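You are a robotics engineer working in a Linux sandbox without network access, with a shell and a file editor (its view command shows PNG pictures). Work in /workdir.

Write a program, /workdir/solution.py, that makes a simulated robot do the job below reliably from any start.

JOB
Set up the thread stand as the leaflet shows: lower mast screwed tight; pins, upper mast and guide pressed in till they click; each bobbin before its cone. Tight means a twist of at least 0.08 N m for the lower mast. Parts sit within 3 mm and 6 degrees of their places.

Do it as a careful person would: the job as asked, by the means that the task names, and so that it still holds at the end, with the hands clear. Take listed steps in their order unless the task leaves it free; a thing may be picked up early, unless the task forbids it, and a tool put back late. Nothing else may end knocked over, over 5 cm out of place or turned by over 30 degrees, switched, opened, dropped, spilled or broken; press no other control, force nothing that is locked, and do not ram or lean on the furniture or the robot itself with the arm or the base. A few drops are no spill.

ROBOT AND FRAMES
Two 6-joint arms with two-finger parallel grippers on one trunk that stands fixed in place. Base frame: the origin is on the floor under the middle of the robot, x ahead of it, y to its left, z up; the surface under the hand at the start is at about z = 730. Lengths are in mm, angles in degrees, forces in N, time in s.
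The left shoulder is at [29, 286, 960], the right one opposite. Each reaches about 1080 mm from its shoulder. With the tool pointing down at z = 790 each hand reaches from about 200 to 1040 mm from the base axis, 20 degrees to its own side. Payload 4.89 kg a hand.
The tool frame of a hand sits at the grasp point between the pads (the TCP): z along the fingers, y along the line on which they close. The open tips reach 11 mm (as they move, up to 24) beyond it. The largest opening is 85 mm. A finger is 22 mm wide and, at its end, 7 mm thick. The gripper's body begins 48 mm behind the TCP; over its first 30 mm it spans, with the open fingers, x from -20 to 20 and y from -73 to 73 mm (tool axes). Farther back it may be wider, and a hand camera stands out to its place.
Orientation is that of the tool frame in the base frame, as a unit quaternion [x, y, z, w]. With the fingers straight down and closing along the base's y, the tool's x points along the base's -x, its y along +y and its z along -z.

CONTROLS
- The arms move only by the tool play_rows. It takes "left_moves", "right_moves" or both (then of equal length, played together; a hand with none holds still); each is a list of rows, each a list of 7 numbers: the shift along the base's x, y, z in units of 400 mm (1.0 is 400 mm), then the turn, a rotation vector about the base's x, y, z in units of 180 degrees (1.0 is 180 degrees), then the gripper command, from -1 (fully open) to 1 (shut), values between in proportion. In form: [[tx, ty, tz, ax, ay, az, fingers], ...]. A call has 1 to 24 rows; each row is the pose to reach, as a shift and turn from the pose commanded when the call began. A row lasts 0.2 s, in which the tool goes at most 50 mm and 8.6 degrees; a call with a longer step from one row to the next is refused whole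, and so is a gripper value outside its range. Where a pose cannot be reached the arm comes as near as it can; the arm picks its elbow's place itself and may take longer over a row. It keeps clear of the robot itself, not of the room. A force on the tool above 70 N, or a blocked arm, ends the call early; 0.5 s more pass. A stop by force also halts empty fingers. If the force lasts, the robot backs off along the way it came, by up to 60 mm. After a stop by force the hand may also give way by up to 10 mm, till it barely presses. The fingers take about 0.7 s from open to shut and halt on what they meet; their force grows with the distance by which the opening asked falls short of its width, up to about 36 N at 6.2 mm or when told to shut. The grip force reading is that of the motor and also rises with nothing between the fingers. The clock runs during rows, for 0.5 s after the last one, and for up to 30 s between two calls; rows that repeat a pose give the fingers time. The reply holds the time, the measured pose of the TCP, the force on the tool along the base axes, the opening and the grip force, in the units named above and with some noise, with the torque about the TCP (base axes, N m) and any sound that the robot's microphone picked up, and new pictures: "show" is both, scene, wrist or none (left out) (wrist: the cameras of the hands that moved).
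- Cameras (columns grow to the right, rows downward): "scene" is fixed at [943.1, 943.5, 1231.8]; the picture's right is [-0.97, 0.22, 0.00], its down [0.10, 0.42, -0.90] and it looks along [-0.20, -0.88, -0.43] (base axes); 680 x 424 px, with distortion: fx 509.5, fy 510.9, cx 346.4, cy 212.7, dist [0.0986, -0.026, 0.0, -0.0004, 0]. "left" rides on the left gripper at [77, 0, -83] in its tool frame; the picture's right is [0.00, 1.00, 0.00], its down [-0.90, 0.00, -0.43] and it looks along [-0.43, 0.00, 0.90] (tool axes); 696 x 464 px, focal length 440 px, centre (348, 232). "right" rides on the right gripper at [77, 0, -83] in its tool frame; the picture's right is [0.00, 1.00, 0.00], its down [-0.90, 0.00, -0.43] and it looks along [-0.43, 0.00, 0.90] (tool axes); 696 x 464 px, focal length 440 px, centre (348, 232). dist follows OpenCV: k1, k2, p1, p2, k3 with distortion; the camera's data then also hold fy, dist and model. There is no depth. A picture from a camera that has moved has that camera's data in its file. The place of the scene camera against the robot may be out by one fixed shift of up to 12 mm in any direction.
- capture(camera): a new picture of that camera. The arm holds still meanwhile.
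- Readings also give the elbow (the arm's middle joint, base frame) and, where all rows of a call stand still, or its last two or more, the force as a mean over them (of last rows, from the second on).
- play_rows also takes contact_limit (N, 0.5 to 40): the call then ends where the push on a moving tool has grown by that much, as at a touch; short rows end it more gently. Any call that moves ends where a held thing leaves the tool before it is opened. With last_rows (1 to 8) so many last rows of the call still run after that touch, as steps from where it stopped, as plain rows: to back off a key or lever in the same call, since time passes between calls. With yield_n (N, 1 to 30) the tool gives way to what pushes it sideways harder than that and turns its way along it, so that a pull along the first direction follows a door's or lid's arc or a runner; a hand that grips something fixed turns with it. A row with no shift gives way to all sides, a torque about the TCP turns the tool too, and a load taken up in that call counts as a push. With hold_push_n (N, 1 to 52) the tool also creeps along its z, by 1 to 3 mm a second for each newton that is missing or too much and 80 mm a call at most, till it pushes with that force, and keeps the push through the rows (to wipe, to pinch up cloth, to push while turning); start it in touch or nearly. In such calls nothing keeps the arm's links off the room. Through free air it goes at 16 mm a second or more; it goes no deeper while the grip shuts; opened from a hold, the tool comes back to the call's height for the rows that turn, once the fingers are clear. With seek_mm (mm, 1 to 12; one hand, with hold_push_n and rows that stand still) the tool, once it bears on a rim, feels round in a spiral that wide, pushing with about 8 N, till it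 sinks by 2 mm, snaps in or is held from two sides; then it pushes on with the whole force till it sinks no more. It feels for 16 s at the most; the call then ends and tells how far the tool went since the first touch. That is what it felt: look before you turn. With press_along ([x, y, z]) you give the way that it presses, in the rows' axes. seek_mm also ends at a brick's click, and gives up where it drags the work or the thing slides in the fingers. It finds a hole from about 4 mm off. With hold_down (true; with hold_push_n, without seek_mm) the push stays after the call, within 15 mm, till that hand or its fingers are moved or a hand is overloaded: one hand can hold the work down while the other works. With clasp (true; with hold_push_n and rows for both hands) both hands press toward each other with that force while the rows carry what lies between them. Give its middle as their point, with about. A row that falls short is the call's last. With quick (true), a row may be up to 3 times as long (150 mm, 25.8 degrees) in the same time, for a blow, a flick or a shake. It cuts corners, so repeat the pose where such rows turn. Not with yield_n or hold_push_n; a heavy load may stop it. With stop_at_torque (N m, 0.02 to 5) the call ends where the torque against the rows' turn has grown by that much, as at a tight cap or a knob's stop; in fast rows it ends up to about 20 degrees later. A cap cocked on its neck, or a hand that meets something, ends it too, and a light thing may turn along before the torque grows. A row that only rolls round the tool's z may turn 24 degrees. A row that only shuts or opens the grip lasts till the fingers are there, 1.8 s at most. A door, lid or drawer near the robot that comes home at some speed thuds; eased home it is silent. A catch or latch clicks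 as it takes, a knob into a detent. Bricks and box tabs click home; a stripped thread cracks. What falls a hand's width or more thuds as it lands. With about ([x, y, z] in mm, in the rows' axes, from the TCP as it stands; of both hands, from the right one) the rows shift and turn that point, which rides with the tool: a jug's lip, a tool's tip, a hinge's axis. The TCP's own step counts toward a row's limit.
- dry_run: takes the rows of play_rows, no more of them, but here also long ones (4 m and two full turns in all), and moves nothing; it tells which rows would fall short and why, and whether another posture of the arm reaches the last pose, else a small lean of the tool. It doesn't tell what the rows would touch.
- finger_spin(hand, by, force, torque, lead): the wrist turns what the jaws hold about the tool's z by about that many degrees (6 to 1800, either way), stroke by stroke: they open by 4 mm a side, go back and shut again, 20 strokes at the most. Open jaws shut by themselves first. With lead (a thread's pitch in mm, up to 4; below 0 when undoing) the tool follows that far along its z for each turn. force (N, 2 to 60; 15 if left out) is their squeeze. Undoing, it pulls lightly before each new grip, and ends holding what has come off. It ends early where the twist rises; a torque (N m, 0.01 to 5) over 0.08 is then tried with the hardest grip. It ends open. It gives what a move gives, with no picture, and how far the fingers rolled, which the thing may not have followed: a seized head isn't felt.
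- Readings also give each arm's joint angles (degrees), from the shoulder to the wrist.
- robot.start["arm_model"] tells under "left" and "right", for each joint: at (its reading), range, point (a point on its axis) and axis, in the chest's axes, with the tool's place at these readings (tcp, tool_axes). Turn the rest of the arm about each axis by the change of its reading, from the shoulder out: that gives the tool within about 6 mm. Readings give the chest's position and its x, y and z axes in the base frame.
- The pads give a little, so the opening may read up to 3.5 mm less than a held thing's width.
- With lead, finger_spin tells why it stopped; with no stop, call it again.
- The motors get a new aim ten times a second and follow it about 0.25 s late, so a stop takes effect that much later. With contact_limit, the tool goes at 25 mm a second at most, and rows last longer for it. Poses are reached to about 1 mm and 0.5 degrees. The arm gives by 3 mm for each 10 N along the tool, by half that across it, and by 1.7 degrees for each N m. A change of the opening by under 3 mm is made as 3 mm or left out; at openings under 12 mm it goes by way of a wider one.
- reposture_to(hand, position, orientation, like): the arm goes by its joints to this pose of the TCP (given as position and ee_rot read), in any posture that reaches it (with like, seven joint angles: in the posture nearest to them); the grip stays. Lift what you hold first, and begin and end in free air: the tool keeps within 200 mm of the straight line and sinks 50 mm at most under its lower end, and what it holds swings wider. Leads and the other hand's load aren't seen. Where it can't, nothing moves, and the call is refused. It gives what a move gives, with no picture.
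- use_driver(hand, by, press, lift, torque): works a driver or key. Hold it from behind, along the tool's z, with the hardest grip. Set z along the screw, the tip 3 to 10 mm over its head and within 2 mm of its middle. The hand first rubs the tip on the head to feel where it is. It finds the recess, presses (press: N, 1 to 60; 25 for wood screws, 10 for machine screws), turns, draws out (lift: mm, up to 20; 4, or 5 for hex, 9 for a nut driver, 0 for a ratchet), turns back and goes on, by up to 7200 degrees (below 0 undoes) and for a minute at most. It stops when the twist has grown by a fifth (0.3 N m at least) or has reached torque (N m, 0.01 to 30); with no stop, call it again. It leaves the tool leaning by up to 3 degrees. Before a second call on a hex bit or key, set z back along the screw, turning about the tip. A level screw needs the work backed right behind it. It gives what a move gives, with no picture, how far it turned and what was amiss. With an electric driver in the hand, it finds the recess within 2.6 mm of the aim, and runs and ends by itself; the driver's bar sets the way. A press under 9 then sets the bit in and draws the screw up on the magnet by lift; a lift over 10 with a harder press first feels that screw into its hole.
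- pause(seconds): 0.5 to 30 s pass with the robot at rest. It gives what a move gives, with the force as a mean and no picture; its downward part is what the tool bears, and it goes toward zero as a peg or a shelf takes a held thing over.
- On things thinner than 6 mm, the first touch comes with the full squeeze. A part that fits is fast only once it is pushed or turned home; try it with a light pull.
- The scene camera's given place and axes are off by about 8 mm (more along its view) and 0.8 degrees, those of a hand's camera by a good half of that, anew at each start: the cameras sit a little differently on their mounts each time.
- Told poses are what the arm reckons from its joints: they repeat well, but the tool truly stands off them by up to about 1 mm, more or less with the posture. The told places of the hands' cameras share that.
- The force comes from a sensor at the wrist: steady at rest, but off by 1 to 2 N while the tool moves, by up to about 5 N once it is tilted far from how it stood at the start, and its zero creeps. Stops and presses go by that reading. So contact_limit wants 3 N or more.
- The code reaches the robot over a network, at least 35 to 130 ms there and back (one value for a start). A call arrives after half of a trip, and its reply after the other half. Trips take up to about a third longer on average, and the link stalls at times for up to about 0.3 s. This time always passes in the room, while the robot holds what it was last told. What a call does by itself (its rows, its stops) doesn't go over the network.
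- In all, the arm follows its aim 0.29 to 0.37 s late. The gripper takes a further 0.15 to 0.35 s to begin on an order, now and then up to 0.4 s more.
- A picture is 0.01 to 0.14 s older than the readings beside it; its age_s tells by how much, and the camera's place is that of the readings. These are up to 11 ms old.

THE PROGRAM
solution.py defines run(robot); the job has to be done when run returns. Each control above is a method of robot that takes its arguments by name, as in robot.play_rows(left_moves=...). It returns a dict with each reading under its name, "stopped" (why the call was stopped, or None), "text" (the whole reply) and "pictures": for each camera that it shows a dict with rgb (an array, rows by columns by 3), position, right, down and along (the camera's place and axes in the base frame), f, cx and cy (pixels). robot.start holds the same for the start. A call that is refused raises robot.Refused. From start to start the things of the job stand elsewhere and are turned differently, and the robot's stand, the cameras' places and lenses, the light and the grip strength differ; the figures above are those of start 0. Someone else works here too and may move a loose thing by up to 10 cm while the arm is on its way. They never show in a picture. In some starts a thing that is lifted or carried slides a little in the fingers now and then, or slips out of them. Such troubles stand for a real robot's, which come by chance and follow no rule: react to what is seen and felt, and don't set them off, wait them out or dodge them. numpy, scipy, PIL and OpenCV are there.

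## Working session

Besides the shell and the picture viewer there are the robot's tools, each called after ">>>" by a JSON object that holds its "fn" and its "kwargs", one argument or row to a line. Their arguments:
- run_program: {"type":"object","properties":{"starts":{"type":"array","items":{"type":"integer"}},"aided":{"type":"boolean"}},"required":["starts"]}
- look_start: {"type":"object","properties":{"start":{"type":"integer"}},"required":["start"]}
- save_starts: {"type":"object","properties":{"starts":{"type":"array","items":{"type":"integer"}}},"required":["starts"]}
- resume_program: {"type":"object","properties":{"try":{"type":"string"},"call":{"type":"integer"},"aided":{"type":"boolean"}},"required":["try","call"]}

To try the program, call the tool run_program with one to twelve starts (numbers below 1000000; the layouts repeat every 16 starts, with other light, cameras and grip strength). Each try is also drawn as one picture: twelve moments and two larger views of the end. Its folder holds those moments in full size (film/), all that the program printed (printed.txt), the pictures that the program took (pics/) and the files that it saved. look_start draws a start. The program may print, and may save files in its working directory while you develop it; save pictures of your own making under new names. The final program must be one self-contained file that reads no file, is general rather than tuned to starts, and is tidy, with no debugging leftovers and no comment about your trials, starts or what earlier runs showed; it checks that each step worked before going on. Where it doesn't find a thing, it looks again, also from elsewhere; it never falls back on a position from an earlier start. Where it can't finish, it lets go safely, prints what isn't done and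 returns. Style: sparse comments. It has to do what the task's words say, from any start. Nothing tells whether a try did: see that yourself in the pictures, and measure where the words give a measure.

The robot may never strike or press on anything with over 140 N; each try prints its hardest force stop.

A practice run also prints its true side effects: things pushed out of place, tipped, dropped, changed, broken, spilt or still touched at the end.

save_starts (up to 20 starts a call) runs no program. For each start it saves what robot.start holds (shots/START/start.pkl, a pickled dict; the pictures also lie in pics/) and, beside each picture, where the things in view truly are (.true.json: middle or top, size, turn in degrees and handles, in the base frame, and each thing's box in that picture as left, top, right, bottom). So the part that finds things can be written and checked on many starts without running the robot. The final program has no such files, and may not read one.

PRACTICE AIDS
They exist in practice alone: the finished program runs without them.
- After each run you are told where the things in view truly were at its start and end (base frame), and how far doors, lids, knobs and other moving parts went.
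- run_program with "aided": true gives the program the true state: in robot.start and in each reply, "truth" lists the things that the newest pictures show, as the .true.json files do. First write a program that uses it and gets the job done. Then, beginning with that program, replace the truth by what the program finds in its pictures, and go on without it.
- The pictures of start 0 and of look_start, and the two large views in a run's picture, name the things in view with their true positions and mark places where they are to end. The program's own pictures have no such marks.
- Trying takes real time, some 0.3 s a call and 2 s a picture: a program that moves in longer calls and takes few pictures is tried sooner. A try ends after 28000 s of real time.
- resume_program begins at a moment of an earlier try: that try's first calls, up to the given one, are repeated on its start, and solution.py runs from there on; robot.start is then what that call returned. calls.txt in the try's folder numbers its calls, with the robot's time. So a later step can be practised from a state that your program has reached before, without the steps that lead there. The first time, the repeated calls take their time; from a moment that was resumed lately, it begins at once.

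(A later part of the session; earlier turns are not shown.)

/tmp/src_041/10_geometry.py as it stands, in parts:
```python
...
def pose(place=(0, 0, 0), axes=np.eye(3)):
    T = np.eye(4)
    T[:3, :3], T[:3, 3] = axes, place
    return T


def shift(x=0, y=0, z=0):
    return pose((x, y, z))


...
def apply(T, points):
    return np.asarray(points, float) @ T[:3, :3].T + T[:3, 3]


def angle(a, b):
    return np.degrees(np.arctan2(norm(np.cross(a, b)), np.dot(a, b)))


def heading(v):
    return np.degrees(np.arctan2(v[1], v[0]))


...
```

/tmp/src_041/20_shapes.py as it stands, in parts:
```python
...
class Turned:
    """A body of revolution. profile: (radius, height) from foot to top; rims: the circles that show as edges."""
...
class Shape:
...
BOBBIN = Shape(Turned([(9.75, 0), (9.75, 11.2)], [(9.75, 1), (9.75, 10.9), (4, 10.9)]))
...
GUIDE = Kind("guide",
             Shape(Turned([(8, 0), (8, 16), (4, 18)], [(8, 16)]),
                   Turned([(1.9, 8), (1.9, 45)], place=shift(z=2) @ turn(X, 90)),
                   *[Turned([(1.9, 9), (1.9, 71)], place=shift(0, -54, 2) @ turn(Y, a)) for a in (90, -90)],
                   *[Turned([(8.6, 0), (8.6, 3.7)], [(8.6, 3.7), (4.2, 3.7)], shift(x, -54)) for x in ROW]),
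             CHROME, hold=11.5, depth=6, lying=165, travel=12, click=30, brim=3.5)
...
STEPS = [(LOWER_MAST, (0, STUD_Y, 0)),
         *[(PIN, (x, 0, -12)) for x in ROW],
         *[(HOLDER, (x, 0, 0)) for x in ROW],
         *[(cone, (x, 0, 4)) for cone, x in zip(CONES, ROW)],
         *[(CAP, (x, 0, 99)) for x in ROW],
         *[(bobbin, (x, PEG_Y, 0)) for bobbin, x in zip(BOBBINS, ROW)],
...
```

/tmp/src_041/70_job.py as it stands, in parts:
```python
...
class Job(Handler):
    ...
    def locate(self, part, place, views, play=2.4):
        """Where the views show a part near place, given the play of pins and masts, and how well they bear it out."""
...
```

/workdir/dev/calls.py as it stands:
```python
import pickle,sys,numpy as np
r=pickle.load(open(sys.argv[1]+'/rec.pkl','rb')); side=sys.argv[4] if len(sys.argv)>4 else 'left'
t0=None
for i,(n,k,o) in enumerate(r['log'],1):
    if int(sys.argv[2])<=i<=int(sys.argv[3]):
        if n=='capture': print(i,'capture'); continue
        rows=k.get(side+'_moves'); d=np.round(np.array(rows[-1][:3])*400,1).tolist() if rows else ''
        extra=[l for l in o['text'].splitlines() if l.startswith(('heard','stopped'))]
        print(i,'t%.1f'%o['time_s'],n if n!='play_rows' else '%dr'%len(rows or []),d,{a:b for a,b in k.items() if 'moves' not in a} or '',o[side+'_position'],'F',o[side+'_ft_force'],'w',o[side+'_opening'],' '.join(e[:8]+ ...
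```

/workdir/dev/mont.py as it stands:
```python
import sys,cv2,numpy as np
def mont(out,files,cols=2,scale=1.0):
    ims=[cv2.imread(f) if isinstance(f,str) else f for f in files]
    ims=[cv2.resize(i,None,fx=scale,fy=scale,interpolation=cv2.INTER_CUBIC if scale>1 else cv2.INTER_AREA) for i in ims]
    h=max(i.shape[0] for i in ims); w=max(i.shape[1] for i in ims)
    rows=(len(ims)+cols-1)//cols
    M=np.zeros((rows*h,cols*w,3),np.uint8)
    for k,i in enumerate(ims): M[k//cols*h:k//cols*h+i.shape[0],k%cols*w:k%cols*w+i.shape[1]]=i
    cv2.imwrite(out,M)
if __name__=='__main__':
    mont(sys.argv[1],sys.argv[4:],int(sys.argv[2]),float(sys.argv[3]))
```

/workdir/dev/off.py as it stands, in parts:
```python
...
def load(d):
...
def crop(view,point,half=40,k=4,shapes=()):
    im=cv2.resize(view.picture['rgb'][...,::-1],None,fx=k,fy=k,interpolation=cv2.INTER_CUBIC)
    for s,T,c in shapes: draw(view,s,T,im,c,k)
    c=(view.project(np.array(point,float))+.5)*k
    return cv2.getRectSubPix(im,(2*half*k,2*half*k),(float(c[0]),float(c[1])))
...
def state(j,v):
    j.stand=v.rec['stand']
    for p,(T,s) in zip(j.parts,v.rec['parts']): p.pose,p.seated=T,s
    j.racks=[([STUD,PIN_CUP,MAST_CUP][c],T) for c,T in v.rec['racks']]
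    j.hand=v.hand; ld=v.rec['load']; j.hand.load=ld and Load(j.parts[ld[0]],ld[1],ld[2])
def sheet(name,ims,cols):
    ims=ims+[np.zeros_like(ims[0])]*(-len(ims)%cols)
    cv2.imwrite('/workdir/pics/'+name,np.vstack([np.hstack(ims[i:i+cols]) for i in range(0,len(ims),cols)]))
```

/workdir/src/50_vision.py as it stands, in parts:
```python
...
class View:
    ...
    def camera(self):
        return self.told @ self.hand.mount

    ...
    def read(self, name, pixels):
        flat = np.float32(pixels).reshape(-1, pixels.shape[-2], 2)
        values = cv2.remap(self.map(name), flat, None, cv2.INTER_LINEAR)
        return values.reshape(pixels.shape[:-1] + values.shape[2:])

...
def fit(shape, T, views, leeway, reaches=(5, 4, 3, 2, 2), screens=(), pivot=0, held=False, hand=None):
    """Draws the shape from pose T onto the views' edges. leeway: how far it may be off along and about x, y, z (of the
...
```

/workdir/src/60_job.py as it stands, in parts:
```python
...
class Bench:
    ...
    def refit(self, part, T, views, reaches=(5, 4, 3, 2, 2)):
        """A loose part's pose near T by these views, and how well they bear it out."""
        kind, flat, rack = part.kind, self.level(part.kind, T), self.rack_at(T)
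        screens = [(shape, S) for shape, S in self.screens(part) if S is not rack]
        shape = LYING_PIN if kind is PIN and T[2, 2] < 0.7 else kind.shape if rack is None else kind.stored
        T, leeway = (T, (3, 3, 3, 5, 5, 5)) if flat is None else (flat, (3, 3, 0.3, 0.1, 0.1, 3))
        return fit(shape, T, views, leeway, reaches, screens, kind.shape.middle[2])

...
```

View /workdir/runs/043_start131/film.png

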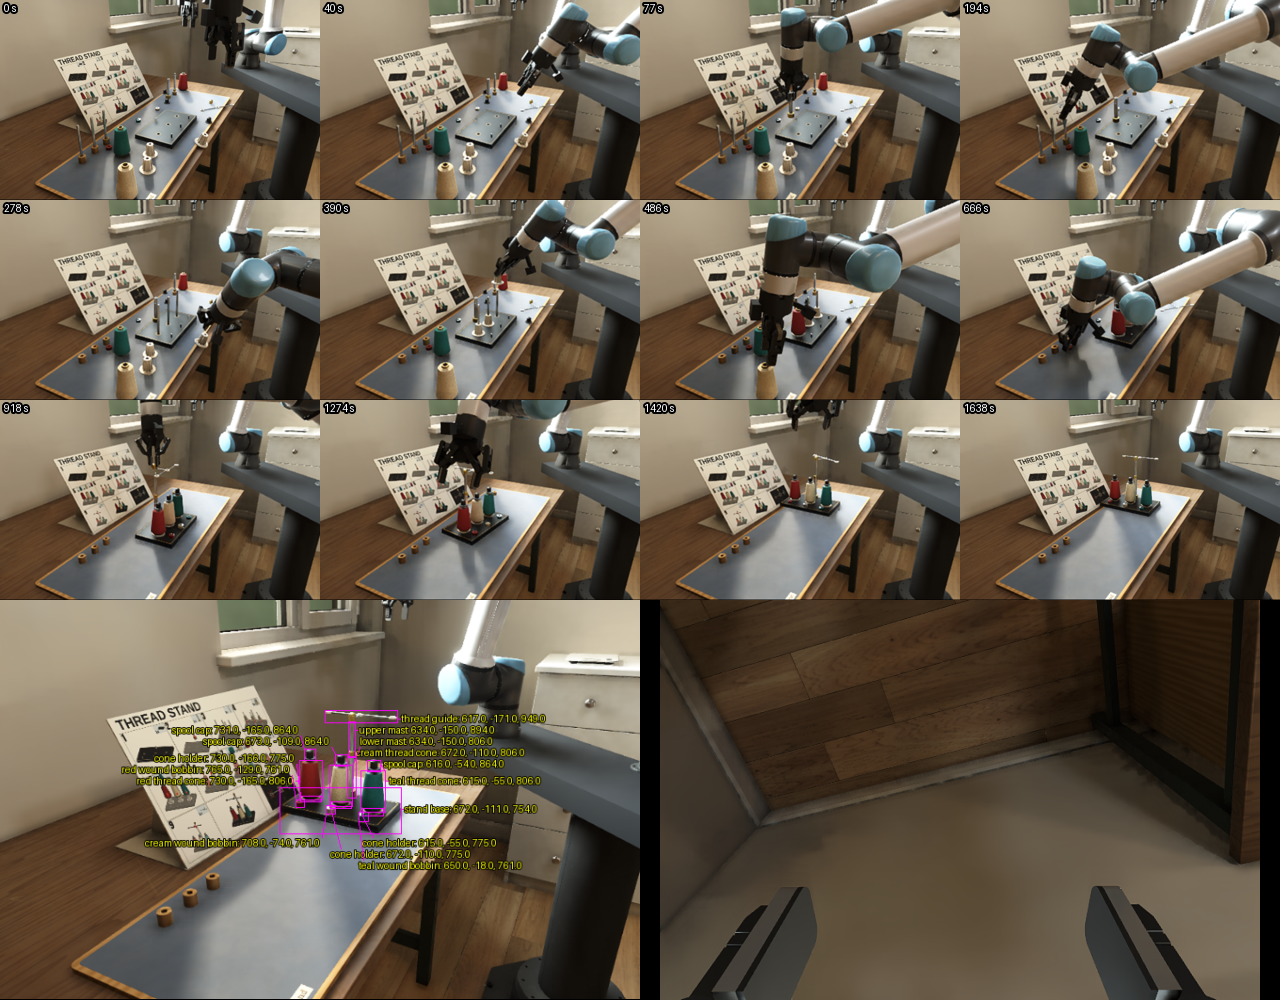

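```bash
cd /workdir && export OMP_NUM_THREADS=1 && python3 dev/calls.py runs/043_start131 408 450 | cut -c1-200; cat > /tmp/w4.py <<'EOF'
exec(open('/workdir/dev/off.py').read())
j,V,r=load('runs/043_start131')
last=None
for i,v in enumerate(V):
    if i<108: continue
    t={x['name']:(x['centre'],x.get('yaw',x.get('turn')),x.get('tilt')) for x in v.rec['truth'] or [] if x['name'] in('stand base','thread guide','upper mast')}
    if t and (i<122 or t.get('stand base',last)!=last): print(i,v.rec['call'],t)
    last=t.get('stand base',last)
for i in (118,119,120):
    state(j,V[i]); j.hand.load=None; p=j.parts[-1]; place=j.stand@shift(*STEPS[-1][1])
    T,s=j.locate(p,place,[V[i]]); D=inv(place)@T
    print(i,s,D[:3,3],heading(D[:3,0]),angle(D[:3,2],Z),apply(D,GUIDE.shape.middle)-GUIDE.shape.middle,GUIDE.shape.middle)
print(V[118].rec['truth'][0])
EOF
python3 /tmp/w4.py | cut -c1-260
```

```text
408 t875.9 15r [-299.8, -142.9, -168.1]  [479.0, -75.3, 837.7] F [-0.7, -1.3, 0.3] w 26.4 
409 t877.0 1r [0.0, 0.0, 0.0]  [479.0, -75.3, 837.7] F [-0.7, -1.2, 0.4] w 31.5 
410 capture
411 t878.1 2r [0.6, 0.2, -14.7]  [479.4, -75.6, 822.7] F [-1.0, -1.2, 0.1] w 31.5 
412 t881.4 13r [0.2, 0.5, -54.7] {'contact_limit': 6} [480.2, -75.3, 768.6] F [-0.9, -1.2, 0.5] w 31.5 
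413 t882.8 1r [0.0, 0.0, 0.0]  [480.2, -75.3, 768.6] F [-0.9, -0.8, 0.3] w 0.0 
414 t885.1 8r [0.0, -0.0, 70.0]  [479.8, -75.0, 838.7] F [-0.7, -1.3, -0.1] w 0.0 
415 t886.5 1r [0.0, 0.0, 0.0]  [479.8, -75.0, 838.7] F [-0.9, -1.1, 0.0] w 31.9 
416 t889.2 10r [-28.3, 44.8, 117.5]  [451.3, -30.5, 956.4] F [-1.8, -1.1, -0.3] w 31.9 
417 capture
418 t891.8 9r [-146.7, -74.7, 0.0]  [304.8, -105.2, 956.3] F [-0.3, -2.0, -0.1] w 31.9 
419 capture
420 t894.2 8r [166.0, -52.2, -0.1]  [471.1, -157.2, 955.8] F [-0.9, -2.0, -0.5] w 31.9 
421 capture
422 t899.7 12r [29.5, 6.9, -117.5]  [500.2, -150.0, 838.5] F [-0.4, -1.4, 0.3] w 31.9 
423 capture
424 t901.0 3r [0.7, 0.3, -15.5]  [501.3, -150.5, 822.9] F [-0.6, -1.1, 0.4] w 31.9 
425 t904.3 13r [-0.4, 0.8, -54.9] {'contact_limit': 6} [500.9, -149.7, 767.7] F [-0.9, -1.2, 0.6] w 31.9 
426 t905.6 1r [0.0, 0.0, 0.0]  [500.9, -149.7, 767.7] F [-1.1, -1.3, 0.9] w 15.6 
427 t907.8 8r [0.0, 0.0, 30.0] {'contact_limit': 9} [500.7, -149.6, 798.0] F [-0.7, -1.1, -0.7] w 16.0 
428 capture
429 t912.1 17r [284.8, 184.2, 192.4]  [784.9, 34.6, 990.5] F [-1.0, -1.3, -0.7] w 16.0 
430 capture
431 t918.2 4r [0.3, -3.6, 2.9]  [785.6, 31.3, 993.1] F [-1.8, -1.0, -0.4] w 16.0 
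432 capture
433 t920.0 3r [0.5, 21.0, -4.0]  [786.4, 52.3, 989.2] F [-1.2, -1.3, 0.1] w 16.0 
434 t922.4 9r [-0.2, 0.0, -14.0] {'contact_limit': 6} [786.2, 52.3, 975.3] F [-1.6, -1.1, 0.1] w 16.0 
435 capture
436 t926.6 17r [0.0, 0.0, -21.1] {'contact_limit': 30} [786.5, 51.6, 966.3] F [-2.1, 0.2, 21.8] w 15.6 
437 t927.5 1r [0.3, -0.7, 12.1]  [786.4, 51.7, 966.7] F [-1.4, -0.7, 1.3] w 15.6 
438 t928.9 1r [0.0, 0.0, 0.0]  [786.3, 51.7, 966.7] F [-1.5, -1.1, 0.6] w 31.5 
439 t931.1 8r [0.6, -11.6, 69.0]  [786.5, 40.1, 1035.1] F [-1.5, -0.9, 0.0] w 31.5 
440 t932.6 1r [0.0, 0.0, 0.0]  [786.6, 40.0, 1035.1] F [-1.5, -0.6, 0.3] w 0.0 
441 t936.3 15r [-1.1, 17.5, -42.0]  [785.6, 58.0, 993.5] F [-0.8, -1.2, 0.4] w 0.0 
442 t940.9 21r [0.0, 0.0, -27.8] {'contact_limit': 28} [785.9, 57.8, 981.3] F [-1.4, -1.6, 2.1] w 0.0 heard: snap stopped ..as far along as the tool got
443 t943.3 8r [-0.1, 0.1, 70.0]  [785.7, 57.8, 1050.8] F [-1.1, -1.0, -0.1] w 0.0 
444 capture
445 t948.4 14r [-20.5, 70.8, 48.3]  [765.4, 128.2, 1099.3] F [0.1, -1.5, 0.4] w 0.0 
446 capture
447 t952.4 16r [-55.4, -56.7, -0.2]  [709.9, 72.0, 1099.0] F [-0.7, -1.5, 0.5] w 0.0 
448 capture
449 t956.6 1r [0.0, 0.0, 0.0]  [710.0, 72.0, 1099.0] F [-0.7, -1.4, 0.2] w 31.9 
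450 t959.7 12r [64.5, 166.3, -142.8]  [774.4, 238.1, 956.3] F [1.2, -1.2, 1.1] w 31.9 
108 407 {'stand base': ([747.0, 93.0, 754.0], -134.0, 0)}
109 410 {'stand base': ([747.0, 93.0, 754.0], -134.0, 0)}
110 417 {'stand base': ([747.0, 93.0, 754.0], -134.0, 0)}
111 419 {'stand base': ([747.0, 93.0, 754.0], -134.0, 0)}
112 421 {'stand base': ([747.0, 93.0, 754.0], -134.0, 0)}
113 423 {'stand base': ([747.0, 93.0, 754.0], -134.0, 0)}
114 428 {'stand base': ([747.0, 93.0, 754.0], -134.0, 0)}
115 430 {'stand base': ([747.0, 93.0, 754.0], -134.0, 0)}
116 432 {'stand base': ([747.0, 93.0, 754.0], -134.0, 0)}
117 435 {'stand base': ([747.0, 93.0, 754.0], -134.0, 0)}
118 444 {'stand base': ([747.0, 93.0, 754.0], -134.0, 0)}
119 446 {'stand base': ([747.0, 93.0, 754.0], -134.0, 0)}
120 448 {'stand base': ([747.0, 93.0, 754.0], -134.0, 0)}
121 451 {'stand base': ([747.0, 93.0, 754.0], -134.0, 0)}
124 458 {'stand base': ([747.0, 92.0, 754.0], -134.0, 0)}
134 479 {'stand base': ([750.0, 89.0, 768.0], -134.0, 11)}
135 481 {'stand base': ([777.0, 78.0, 754.0], -148.0, 0)}
145 502 {'stand base': ([777.0, 77.0, 754.0], -148.0, 0)}
146 504 {'stand base': ([783.0, 62.0, 754.0], -143.0, 0)}
176 566 {'stand base': ([715.0, 8.0, 754.0], -179.0, 0)}
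177 568 {'stand base': ([672.0, -111.0, 754.0], 136.0, 0)}
207 630 {'stand base': ([672.0, -111.0, 757.0], 136.0, 2)}
208 632 {'stand base': ([672.0, -111.0, 754.0], 136.0, 0)}
118 0.8394314421009549 [-0.71 -0.18  0.  ] -4.748576284971873 0.4023232847520995 [-3.43 -0.08 -0.07] [  0.   -32.33   5.6 ]
119 0.9041254806607216 [-0.92 -0.24 -0.25] -4.737639590411742 0.4641502895293503 [-3.63 -0.15 -0.37] [  0.   -32.33   5.6 ]
120 0.8074599514319308 [-0.33 -0.52 -0.15] -4.697088795513556 0.36961796049997464 [-2.99 -0.44 -0.33] [  0.   -32.33   5.6 ]
{'name': 'stand base', 'centre': [747.0, 93.0, 754.0], 'size': [246.0, 146.0, 31.0], 'yaw': -134.0, 'tilt': 0, 'foot_top_z': [739.0, 770.0]}
```

```bash
cd /workdir && grep -n "cone holder" runs/043_start128/printed.txt | sed -n 1,16p | cut -c1-330; echo; grep -n "spot cone holder\|TRUTH cone h" runs/043_start130/printed.txt | cut -c1-200 | tail; echo; sed -n '/DROP red cone/,/plan cap/p' runs/043_start130/printed.txt | cut -c1-220 | head -40
```

```text
15:plan cone holder left cost 0 tilt 30 tip 23.1 [v31 c104] close 0.89 [ 0.2 -0.3 -0.3] 0.0 grip 26.1/26.4 44N
17:plan cone holder left cost 0 tilt 30 tip 23.1 [v35 c120] close 0.88 [-0.1 -0.5 -0.4] 0.0 grip 26.1/26.4 44N
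18: [v36 c125] DROP cone holder [-16. -85. 133.]
20:cone holder: dropped on purpose
21: [v37 c131] [v38 c133] [v39 c135] [v40 c139] [v41 c141] [v42 c143] [v43 c145] [v44 c147] [v45 c149] [v46 c151] [v47 c153] [v48 c155] [v49 c157] [v50 c159] [v51 c161] [v52 c163] [v53 c165]  spot cone holder 0.94 [-30. -86.  39.] 19
22:   lying cone holder 0.86 new 0.86 [-24. -86.  24.] 19
23:   TRUTH cone holder [-0.6 -0.3  0.6] 19
24:plan cone holder left cost 0 tilt 30 tip 23.1 [v54 c167] close 0.92 [-0.  -0.5 -0.4] 0.2 grip 25.5/26.4 44N
26:plan cone holder left cost 0 tilt 30 tip 23.1 [v58 c183] close 0.94 [-0.1 -0.3 -0.1] 0.0 grip 25.5/26.4 43N
28:cone holder: it slipped out of the fingers
30: [v62 c196] [v63 c198] [v64 c200] [v65 c203] [v66 c205] [v67 c207] [v68 c209] [v69 c211] [v70 c213] [v71 c215] [v72 c217] [v73 c219] [v74 c221] [v75 c223] [v76 c225] [v77 c227] [v78 c229]  spot cone holder 0.94 [ 79. -79.  39.] 179
31:   lying cone holder 0.85 new 0.85 [ 79. -79.  55.] 179
32:   lying cone holder 0.68 new 0.59 [ -2. -27.  18.] 11
33:   TRUTH cone holder [ 0.  -0.1  0.6] 180
34:cone holder: there is no way to take it
35: [v79 c231] [v80 c233] [v81 c235]cone holder: there is no way to take it

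36: [v47 c189] [v48 c191] [v49 c193]  spot cone holder 0.85 [-127. -154.   17.] 0
37:   TRUTH cone holder [0.6 1.4 0.3] 0

 [v125 c372] DROP red cone [-57. -57. 136.]
red cone: dropped on purpose
 [v126 c378] [v127 c380] [v128 c382]  spot red cone 0.78 [-49. -72.  76.] 0
   lying red bobbin 0.56 new 0.00 [122. 102.  11.] 92
   lying red bobbin 0.79 new 0.00 [-374. -140.   10.] 88
   TRUTH red thread cone [ 0.   0.8 -0.5] 0
 [v129 c385] [v130 c387] [v131 c389] [v132 c391] [v133 c393] [v134 c395] [v135 c397] [v136 c399] [v137 c401] [v138 c404] [v139 c406] [v140 c408] [v141 c410] [v142 c412]   lying red bobbin 0.75 new 0.10 [417.  87.   9.] 8
   lying red bobbin 0.64 new 0.09 [ 302. -157.   -5.] 82
 [v143 c414] [v144 c416] [v145 c418] [v146 c420] [v147 c422] [v148 c424] [v149 c426] [v150 c428]   lying red bobbin 0.77 new 0.64 [  3. -19.  27.] 92
   lying red bobbin 0.65 new 0.53 [-77. -24.  26.] 89
 [v151 c430] [v152 c432] [v153 c434] [v154 c436] [v155 c438] [v156 c440] [v157 c442] [v158 c444]   lying red bobbin 0.65 new 0.53 [-77. -24.  26.] 89
   lying red bobbin 0.64 new 0.13 [ 332. -157.   -6.] 83
plan red cone left cost 0 tilt 0 tip 58.0 [v159 c447] close 0.87 [ 0.1  0.1 -0. ] 0.0 grip 42.9/43.3 36N
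 [v160 c452] [v161 c454] hand 0.82 0.82 [-0.3 -0.3 -0. ] 0.2   stand 0.94/0.57 [ 0.3 -0.9  0.2]  lean 0.70 [ 1.  3. -0.]  sunk 8.0 [ 0.2 -0.3]  left 0.7 [0.5, -0.3, 1.2] [v162 c462] seat 0.85 [-0.2  0.6  0.1]  OK t 1098
 [v163 c464] [v164 c466] [v165 c468]   lying red bobbin 0.57 new 0.00 [ 167. -171.   10.] 86
   lying red bobbin 0.56 new 0.00 [119. 165.  11.] 90
 [v166 c472] [v167 c474] [v168 c476] [v169 c478] [v170 c480] [v171 c482] [v172 c484] [v173 c486] [v174 c488] [v175 c491] [v176 c493] [v177 c495] [v178 c497] [v179 c499]   lying red bobbin 0.69 new 0.32 [-473. -204.    4.
   lying red bobbin 0.64 new 0.13 [ 415. -151.    1.] 90
 [v180 c501] [v181 c503] [v182 c505] [v183 c507] [v184 c509] [v185 c511] [v186 c513] [v187 c515]   lying red bobbin 0.55 new 0.53 [ 76. -24.  26.] 101
   lying red bobbin 0.65 new 0.14 [ 415. -152.    1.] 90
 [v188 c517] [v189 c519] [v190 c521] [v191 c523] [v192 c525] [v193 c527] [v194 c529] [v195 c531]   lying red bobbin 0.67 new 0.10 [ 328. -157.   -5.] 84
   lying red bobbin 0.61 new 0.09 [ 361. -158.   -6.] 81
plan cream cone left cost 0 tilt 0 tip 58.0 [v196 c533] close 0.81 [-0.   0.1 -0.1] 0.0 grip 42.9/43.3 36N
 [v197 c538] [v198 c540] hand 0.78 0.78 [-0.  -0.4 -0.5] -0.1   stand 0.94/0.34 [-0.3  0.6 -0. ]  lean 0.85 [ 1.7  0.3 -0. ]  sunk 8.2 [ 0.1 -0.1]  left 0.3 [0.6, -0.6, 0.9] [v199 c548] seat 0.74 [0.2 0.5 0.1]  OK t 1302
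 [v200 c550] [v201 c552] [v202 c554]   lying red bobbin 0.74 new 0.00 [ 187. -171.    9.] 88
   lying red bobbin 0.55 new 0.00 [115. 167.  10.] 91
 [v203 c557] [v204 c559] [v205 c561] [v206 c563] [v207 c565] [v208 c567] [v209 c569] [v210 c571] [v211 c573] [v212 c576] [v213 c578] [v214 c580] [v215 c582] [v216 c584]   lying red bobbin 0.56 new 0.47 [-340. -132.    5.
   lying red bobbin 0.77 new 0.09 [417.  87.   8.] 88
 [v217 c586] [v218 c588] [v219 c590] [v220 c592] [v221 c594] [v222 c596] [v223 c598] [v224 c600]   lying red bobbin 0.55 new 0.07 [ 415. -152.   -0.] 90
   lying red bobbin 0.58 new 0.06 [ 396. -212.    0.] 83
 [v225 c602] [v226 c604] [v227 c606] [v228 c608] [v229 c610] [v230 c612] [v231 c614] [v232 c616]   lying red bobbin 0.64 new 0.12 [ 276. -157.   -7.] 82
   lying red bobbin 0.58 new 0.10 [214. 183.   0.] 87
plan teal cone left cost 0 tilt 0 tip 58.0 [v233 c618] close 0.76 [-0.2  0.2 -0.2] 0.1 grip 42.5/43.3 36N
 [v234 c623] [v235 c625] hand 0.78 0.78 [-0.1 -0.4  0.1] -0.1   stand 0.99/0.28 [ 0.1  0.4 -0.1]  lean 0.81 [-0.8 -0.2  0. ]  sunk 7.6 [0.1 0.1]  left 0.5 [0.7, 0.0, 0.5] [v236 c632] seat 0.80 [-0.5 -0.4  0.1]  OK t 1493
 [v237 c634] [v238 c636] [v239 c638]   lying red bobbin 0.57 new 0.00 [252. -33.  10.] 87
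   lying red bobbin 0.57 new 0.00 [161. 164.  11.] 89
 [v240 c641] [v241 c643] [v242 c645] [v243 c647] [v244 c649] [v245 c651] [v246 c653] [v247 c655] [v248 c657] [v249 c660] [v250 c662] [v251 c664] [v252 c666] [v253 c668]   lying red bobbin 0.74 new 0.10 [417.  87.   8.] 8
   lying red bobbin 0.55 new 0.09 [ 415. -156.    1.] 89
 [v254 c670] [v255 c672] [v256 c674] [v257 c676] [v258 c678] [v259 c680] [v260 c682] [v261 c684]   lying red bobbin 0.56 new 0.57 [-133. -155.   -7.] 72
   lying red bobbin 0.55 new 0.09 [ 415. -156.    1.] 88
```

```bash
cd /workdir && export OMP_NUM_THREADS=1 && cat > /tmp/w5.py <<'EOF'
exec(open('/workdir/dev/off.py').read())
import re
for d in sorted(glob.glob('runs/0[34][0-9]_*/rec.pkl')+glob.glob('runs/02[6-9]_*/rec.pkl')):
    d=d[:-8]; txt=open(d+'/printed.txt').read()
    m=list(re.finditer(r'square (\S+)  push left (\S+) (\w+) (\[[^\]]*\])(  PRESS)?.*?\[v(\d+) c\d+\] seat',txt))
    if not m: continue
    m=m[-1]; i=int(m[6])
    r=pickle.load(open(d+'/rec.pkl','rb')); r['views']=r['views'][i-1:i+1]; r['first']=[]
    for v in r['views']: v.pop('first',None)
    pickle.dump(r,open('/tmp/x/rec.pkl','wb')); j,V,r=load('/tmp/x')
    ins=V[0].rec['load'][1]; arm=ins[:3,:3]@-Y
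    state(j,V[1]); j.hand.load=None; place=j.stand@shift(*STEPS[-1][1])
    T,s=j.locate(j.parts[-1],place,[V[1]]); D=inv(place)@T
    print(d[5:],'arm angle %.0f'%heading(arm),'tilt %.0f'%angle(ins[:3,2],-Z),'square',m[1],'left',m[2],m[3],m[5] or '','yaw %.1f'%heading(D[:3,0]),'%.2f'%s,flush=True)
EOF
mkdir -p /tmp/x; timeout 500 python3 /tmp/w5.py
```

```text
030_start105 arm angle 30 tilt 0 square 0.0 left -1.0 True  yaw -1.6 0.81
030_start106 arm angle 15 tilt 0 square -0.1 left -7.9 False   PRESS yaw 3.3 0.81
030_start110 arm angle 45 tilt 0 square -0.3 left -2.3 True  yaw 1.3 0.75
030_start113 arm angle -0 tilt 0 square -0.0 left -6.8 False   PRESS yaw -0.2 0.82
030_start96 arm angle 45 tilt 0 square -0.4 left -2.3 True  yaw 2.4 0.75
031_start117 arm angle 45 tilt 10 square 0.3 left -1.1 True  yaw 0.4 0.81
032_start115 arm angle 45 tilt 0 square -0.2 left -1.1 True  yaw 1.0 0.74
032_start119 arm angle -75 tilt 0 square 0.0 left -1.2 True  yaw 0.1 0.81
033_start114 arm angle 60 tilt 0 square 0.1 left -2.4 True  yaw -0.4 0.84
033_start115 arm angle 30 tilt 0 square 0.3 left -1.9 True  yaw -2.2 0.79
033_start117 arm angle -0 tilt 10 square 0.4 left -5.1 False   PRESS yaw -0.4 0.90
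033_start119 arm angle -75 tilt 0 square 0.2 left -1.1 True  yaw -0.3 0.82
033_start120 arm angle 32 tilt 8 square 0.2 left -3.0 True  yaw -1.5 0.76
039_start121 arm angle 30 tilt 0 square 0.2 left -2.0 True  yaw -2.0 0.85
039_start122 arm angle 60 tilt 0 square 0.1 left -2.4 True  yaw -1.1 0.77
039_start123 arm angle 15 tilt 1 square -0.2 left -9.2 False   PRESS yaw 2.3 0.84
039_start124 arm angle 45 tilt 0 square -0.3 left -1.0 True  yaw 0.6 0.85
039_start125 arm angle 45 tilt 0 square -0.1 left -1.5 True  yaw 1.4 0.82
039_start126 arm angle -15 tilt 0 square -0.0 left -8.5 False   PRESS yaw -2.0 0.80
043_start128 arm angle -30 tilt 0 square -0.5 left -2.2 True  yaw 2.1 0.84
043_start129 arm angle 0 tilt 0 square -0.2 left -7.2 True  yaw 0.4 0.88
043_start130 arm angle -15 tilt 1 square 0.1 left -8.1 True  yaw -1.2 0.81
043_start131 arm angle -47 tilt 9 square 0.3 left -5.2 False   PRESS yaw -4.7 0.84
043_start132 arm angle 60 tilt 10 square -0.1 left -4.5 True  yaw -0.8 0.78
043_start133 arm angle -60 tilt 1 square -0.1 left -1.8 True  yaw 0.5 0.80
```

```bash
cd /workdir && grep -n "GONE\|spot red bobbin\|TRUTH red w" runs/043_start130/printed.txt | cut -c1-260; grep -c GONE runs/043*/printed.txt runs/039*/printed.txt
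```

```text
3:  spot red bobbin 0.71 [121. 100.   6.] 0
17: [v25 c117] [v26 c119]  GONE red bobbin 0.5 [121. 100.   0.]
19: [v28 c127] [v29 c129] [v30 c131]  spot red bobbin 0.78 [121. 100.   6.] 0
20:   TRUTH red wound bobbin [0.7 0.6 0.8] 0
22: [v32 c138] [v33 c140]  GONE red bobbin 0.43 [121. 100.   0.]
24: [v35 c149] [v36 c151] [v37 c153]  spot red bobbin 0.71 [120. 100.   6.] 0
27:   TRUTH red wound bobbin [0.6 0.4 0.7] 0
28:plan cone holder left cost 0 tilt 30 tip 23.1 [v38 c156]  GONE cap 0.42 [282. 210.  -8.]
39: [v51 c200] [v52 c202]  GONE red bobbin 0.51 [121. 100.  -0.]
100: [v262 c686] [v263 c688] [v264 c690] [v265 c692] [v266 c694] [v267 c696] [v268 c698] [v269 c700]  spot red bobbin 0.58 [121. 100.   6.] 0
103:   TRUTH red wound bobbin [0.7 0.6 0.7] 0
runs/043_start128/printed.txt:0
runs/043_start129/printed.txt:0
runs/043_start130/printed.txt:4
runs/043_start131/printed.txt:0
runs/043_start132/printed.txt:0
runs/043_start133/printed.txt:0
runs/039_start121/printed.txt:0
runs/039_start122/printed.txt:1
runs/039_start123/printed.txt:2
runs/039_start124/printed.txt:0
runs/039_start125/printed.txt:0
runs/039_start126/printed.txt:1
```

```bash
cd /workdir && export OMP_NUM_THREADS=1 && cat > /tmp/w6.py <<'EOF'
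exec(open('/workdir/dev/off.py').read())
j,V,r=load('runs/043_start130')
ims=[]
for i,name in ((26,'red'),(33,'red'),(52,'red'),(291,'cream'),(295,'cream'),(299,'teal')):
    v=V[i]; state(j,v); p=next(p for p in j.parts if p.kind.name==name+' bobbin')
    T,s=j.refit(p,p.pose,[v],(6,4,3,2,2) if i<100 else (10,8,6,4,3,2)); T2,s2=j.refit(p,p.pose,[v],(3,2,2))
    print(i,round(s,2),(T-p.pose)[:3,3],round(s2,2),(T2-p.pose)[:3,3],norm(v.camera[:3,3]-T[:3,3]).round())
    ims.append(np.vstack([crop(v,p.pose[:3,3]+5*Z,40,3),crop(v,p.pose[:3,3]+5*Z,40,3,[(BOBBIN,p.pose,(0,255,0)),(BOBBIN,T,(0,0,255))])]))
sheet('w130.png',ims,6)
EOF
python3 /tmp/w6.py
```

```text
26 0.5 [-0.01  0.45 -0.2 ] 0.51 [-0.23  0.33 -0.2 ] 318.0
33 0.43 [ 0.48  0.63 -0.  ] 0.45 [-0.41 -0.07  0.  ] 267.0
52 0.51 [ 0.18 -0.62  0.03] 0.52 [ 0.08 -0.67  0.03] 376.0
291 0.43 [0.43 0.38 0.28] 0.44 [-0.45  0.43  0.27] 195.0
295 0.44 [ 0.3   0.45 -0.01] 0.46 [-0.33  0.35 -0.03] 196.0
299 0.84 [-0.18 -0.03 -0.09] 0.84 [-0.18 -0.03 -0.09] 195.0
```

View /workdir/pics/w130.png

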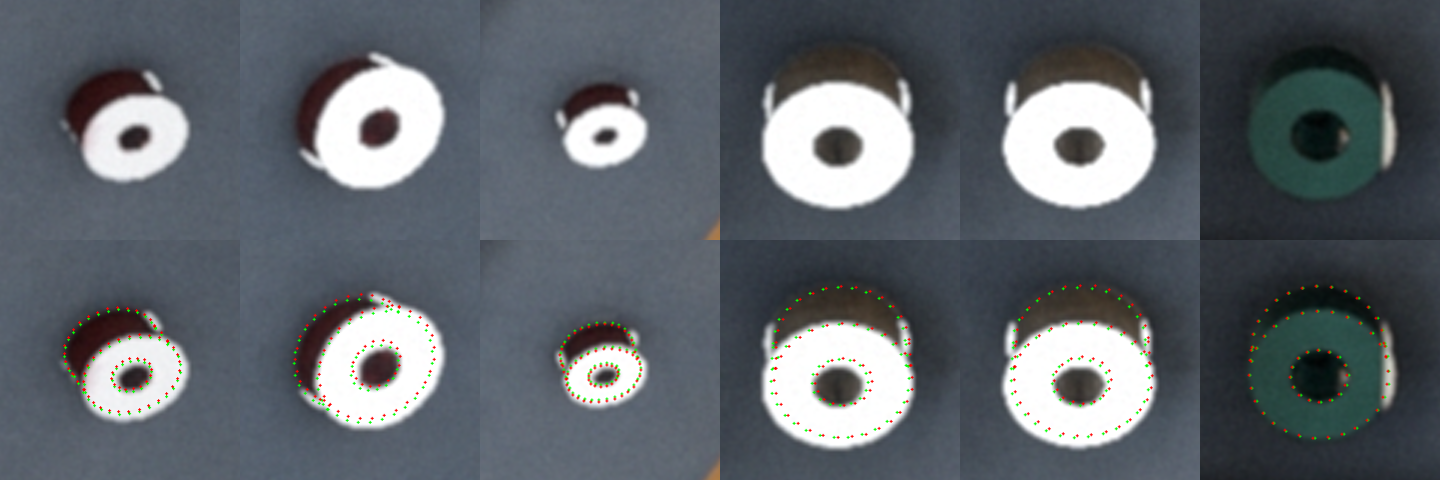

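```bash
cd /workdir && export OMP_NUM_THREADS=1 && cat > /tmp/w7.py <<'EOF'
exec(open('/workdir/dev/off.py').read())
j,V,r=load('runs/043_start130')
C=[]
for i,name in ((26,'red'),(33,'red'),(52,'red'),(291,'cream'),(295,'cream')):
    v=V[i]; state(j,v); p=next(p for p in j.parts if p.kind.name==name+' bobbin'); C.append((v,p.pose))
out=[]
for R in (10.4,10.7,11,11.3):
  for h in (2.9,3.2,3.5):
    for z in (11,11.6):
        S=Shape(Turned([(9.75,0),(9.75,z-.5),(R,z-.5),(R,z+.2)],[(9.75,1),(R,z),(h,z)]))
        F=[fit(S,T,[v],(3,3,.3,.1,.1,3),(5,4,3,2,2),(),5.6) for v,T in C]
        out.append((np.mean([s for _,s in F]),R,h,z,np.round([s for _,s in F],2),np.round([norm((T-c[1])[:2,3]) for (T,_),c in zip(F,C)],1)))
for o in sorted(out,key=lambda o:-o[0])[:6]: print(o)
EOF
python3 /tmp/w7.py; grep -n "BOBBIN\b" src/*.py; grep -n "match_edges" src/*.py
```

```text
(np.float64(0.8807127493528523), 11, 3.2, 11.6, array([0.88, 0.94, 0.85, 0.88, 0.86]), array([0.2, 0.4, 0.6, 0.4, 0.2]))
(np.float64(0.8764001770094941), 10.7, 3.2, 11.6, array([0.87, 0.93, 0.82, 0.88, 0.89]), array([0.3, 0.4, 0.7, 0.4, 0.2]))
(np.float64(0.8678242890423963), 11, 3.2, 11, array([0.88, 0.93, 0.85, 0.84, 0.83]), array([0.5, 0.6, 0.9, 0.8, 0.6]))
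(np.float64(0.8669972171993603), 11, 2.9, 11.6, array([0.91, 0.91, 0.88, 0.82, 0.82]), array([0.2, 0.4, 0.6, 0.5, 0.2]))
(np.float64(0.865294145451441), 10.7, 2.9, 11.6, array([0.91, 0.91, 0.85, 0.82, 0.84]), array([0.2, 0.4, 0.6, 0.4, 0.2]))
(np.float64(0.8548835021666676), 10.7, 3.2, 11, array([0.87, 0.9 , 0.82, 0.84, 0.84]), array([0.5, 0.7, 0.8, 0.7, 0.6]))
src/20_shapes.py:202:BOBBIN = Shape(Turned([(9.75, 0), (9.75, 11.2)], [(9.75, 1), (9.75, 10.9), (4, 10.9)]))
src/20_shapes.py:219:BOBBINS = [Kind(f"{name} bobbin", BOBBIN, colour, hold=6, depth=3.5, lying=90, travel=15) for name, colour in THREADS.items()]
src/50_vision.py:77:def match_edges(view, shape, T, reach, held, screens):
src/50_vision.py:130:            points, pull, miss, strength = match_edges(view, shape, now @ shift(z=-pivot), reach, held, screens)
```

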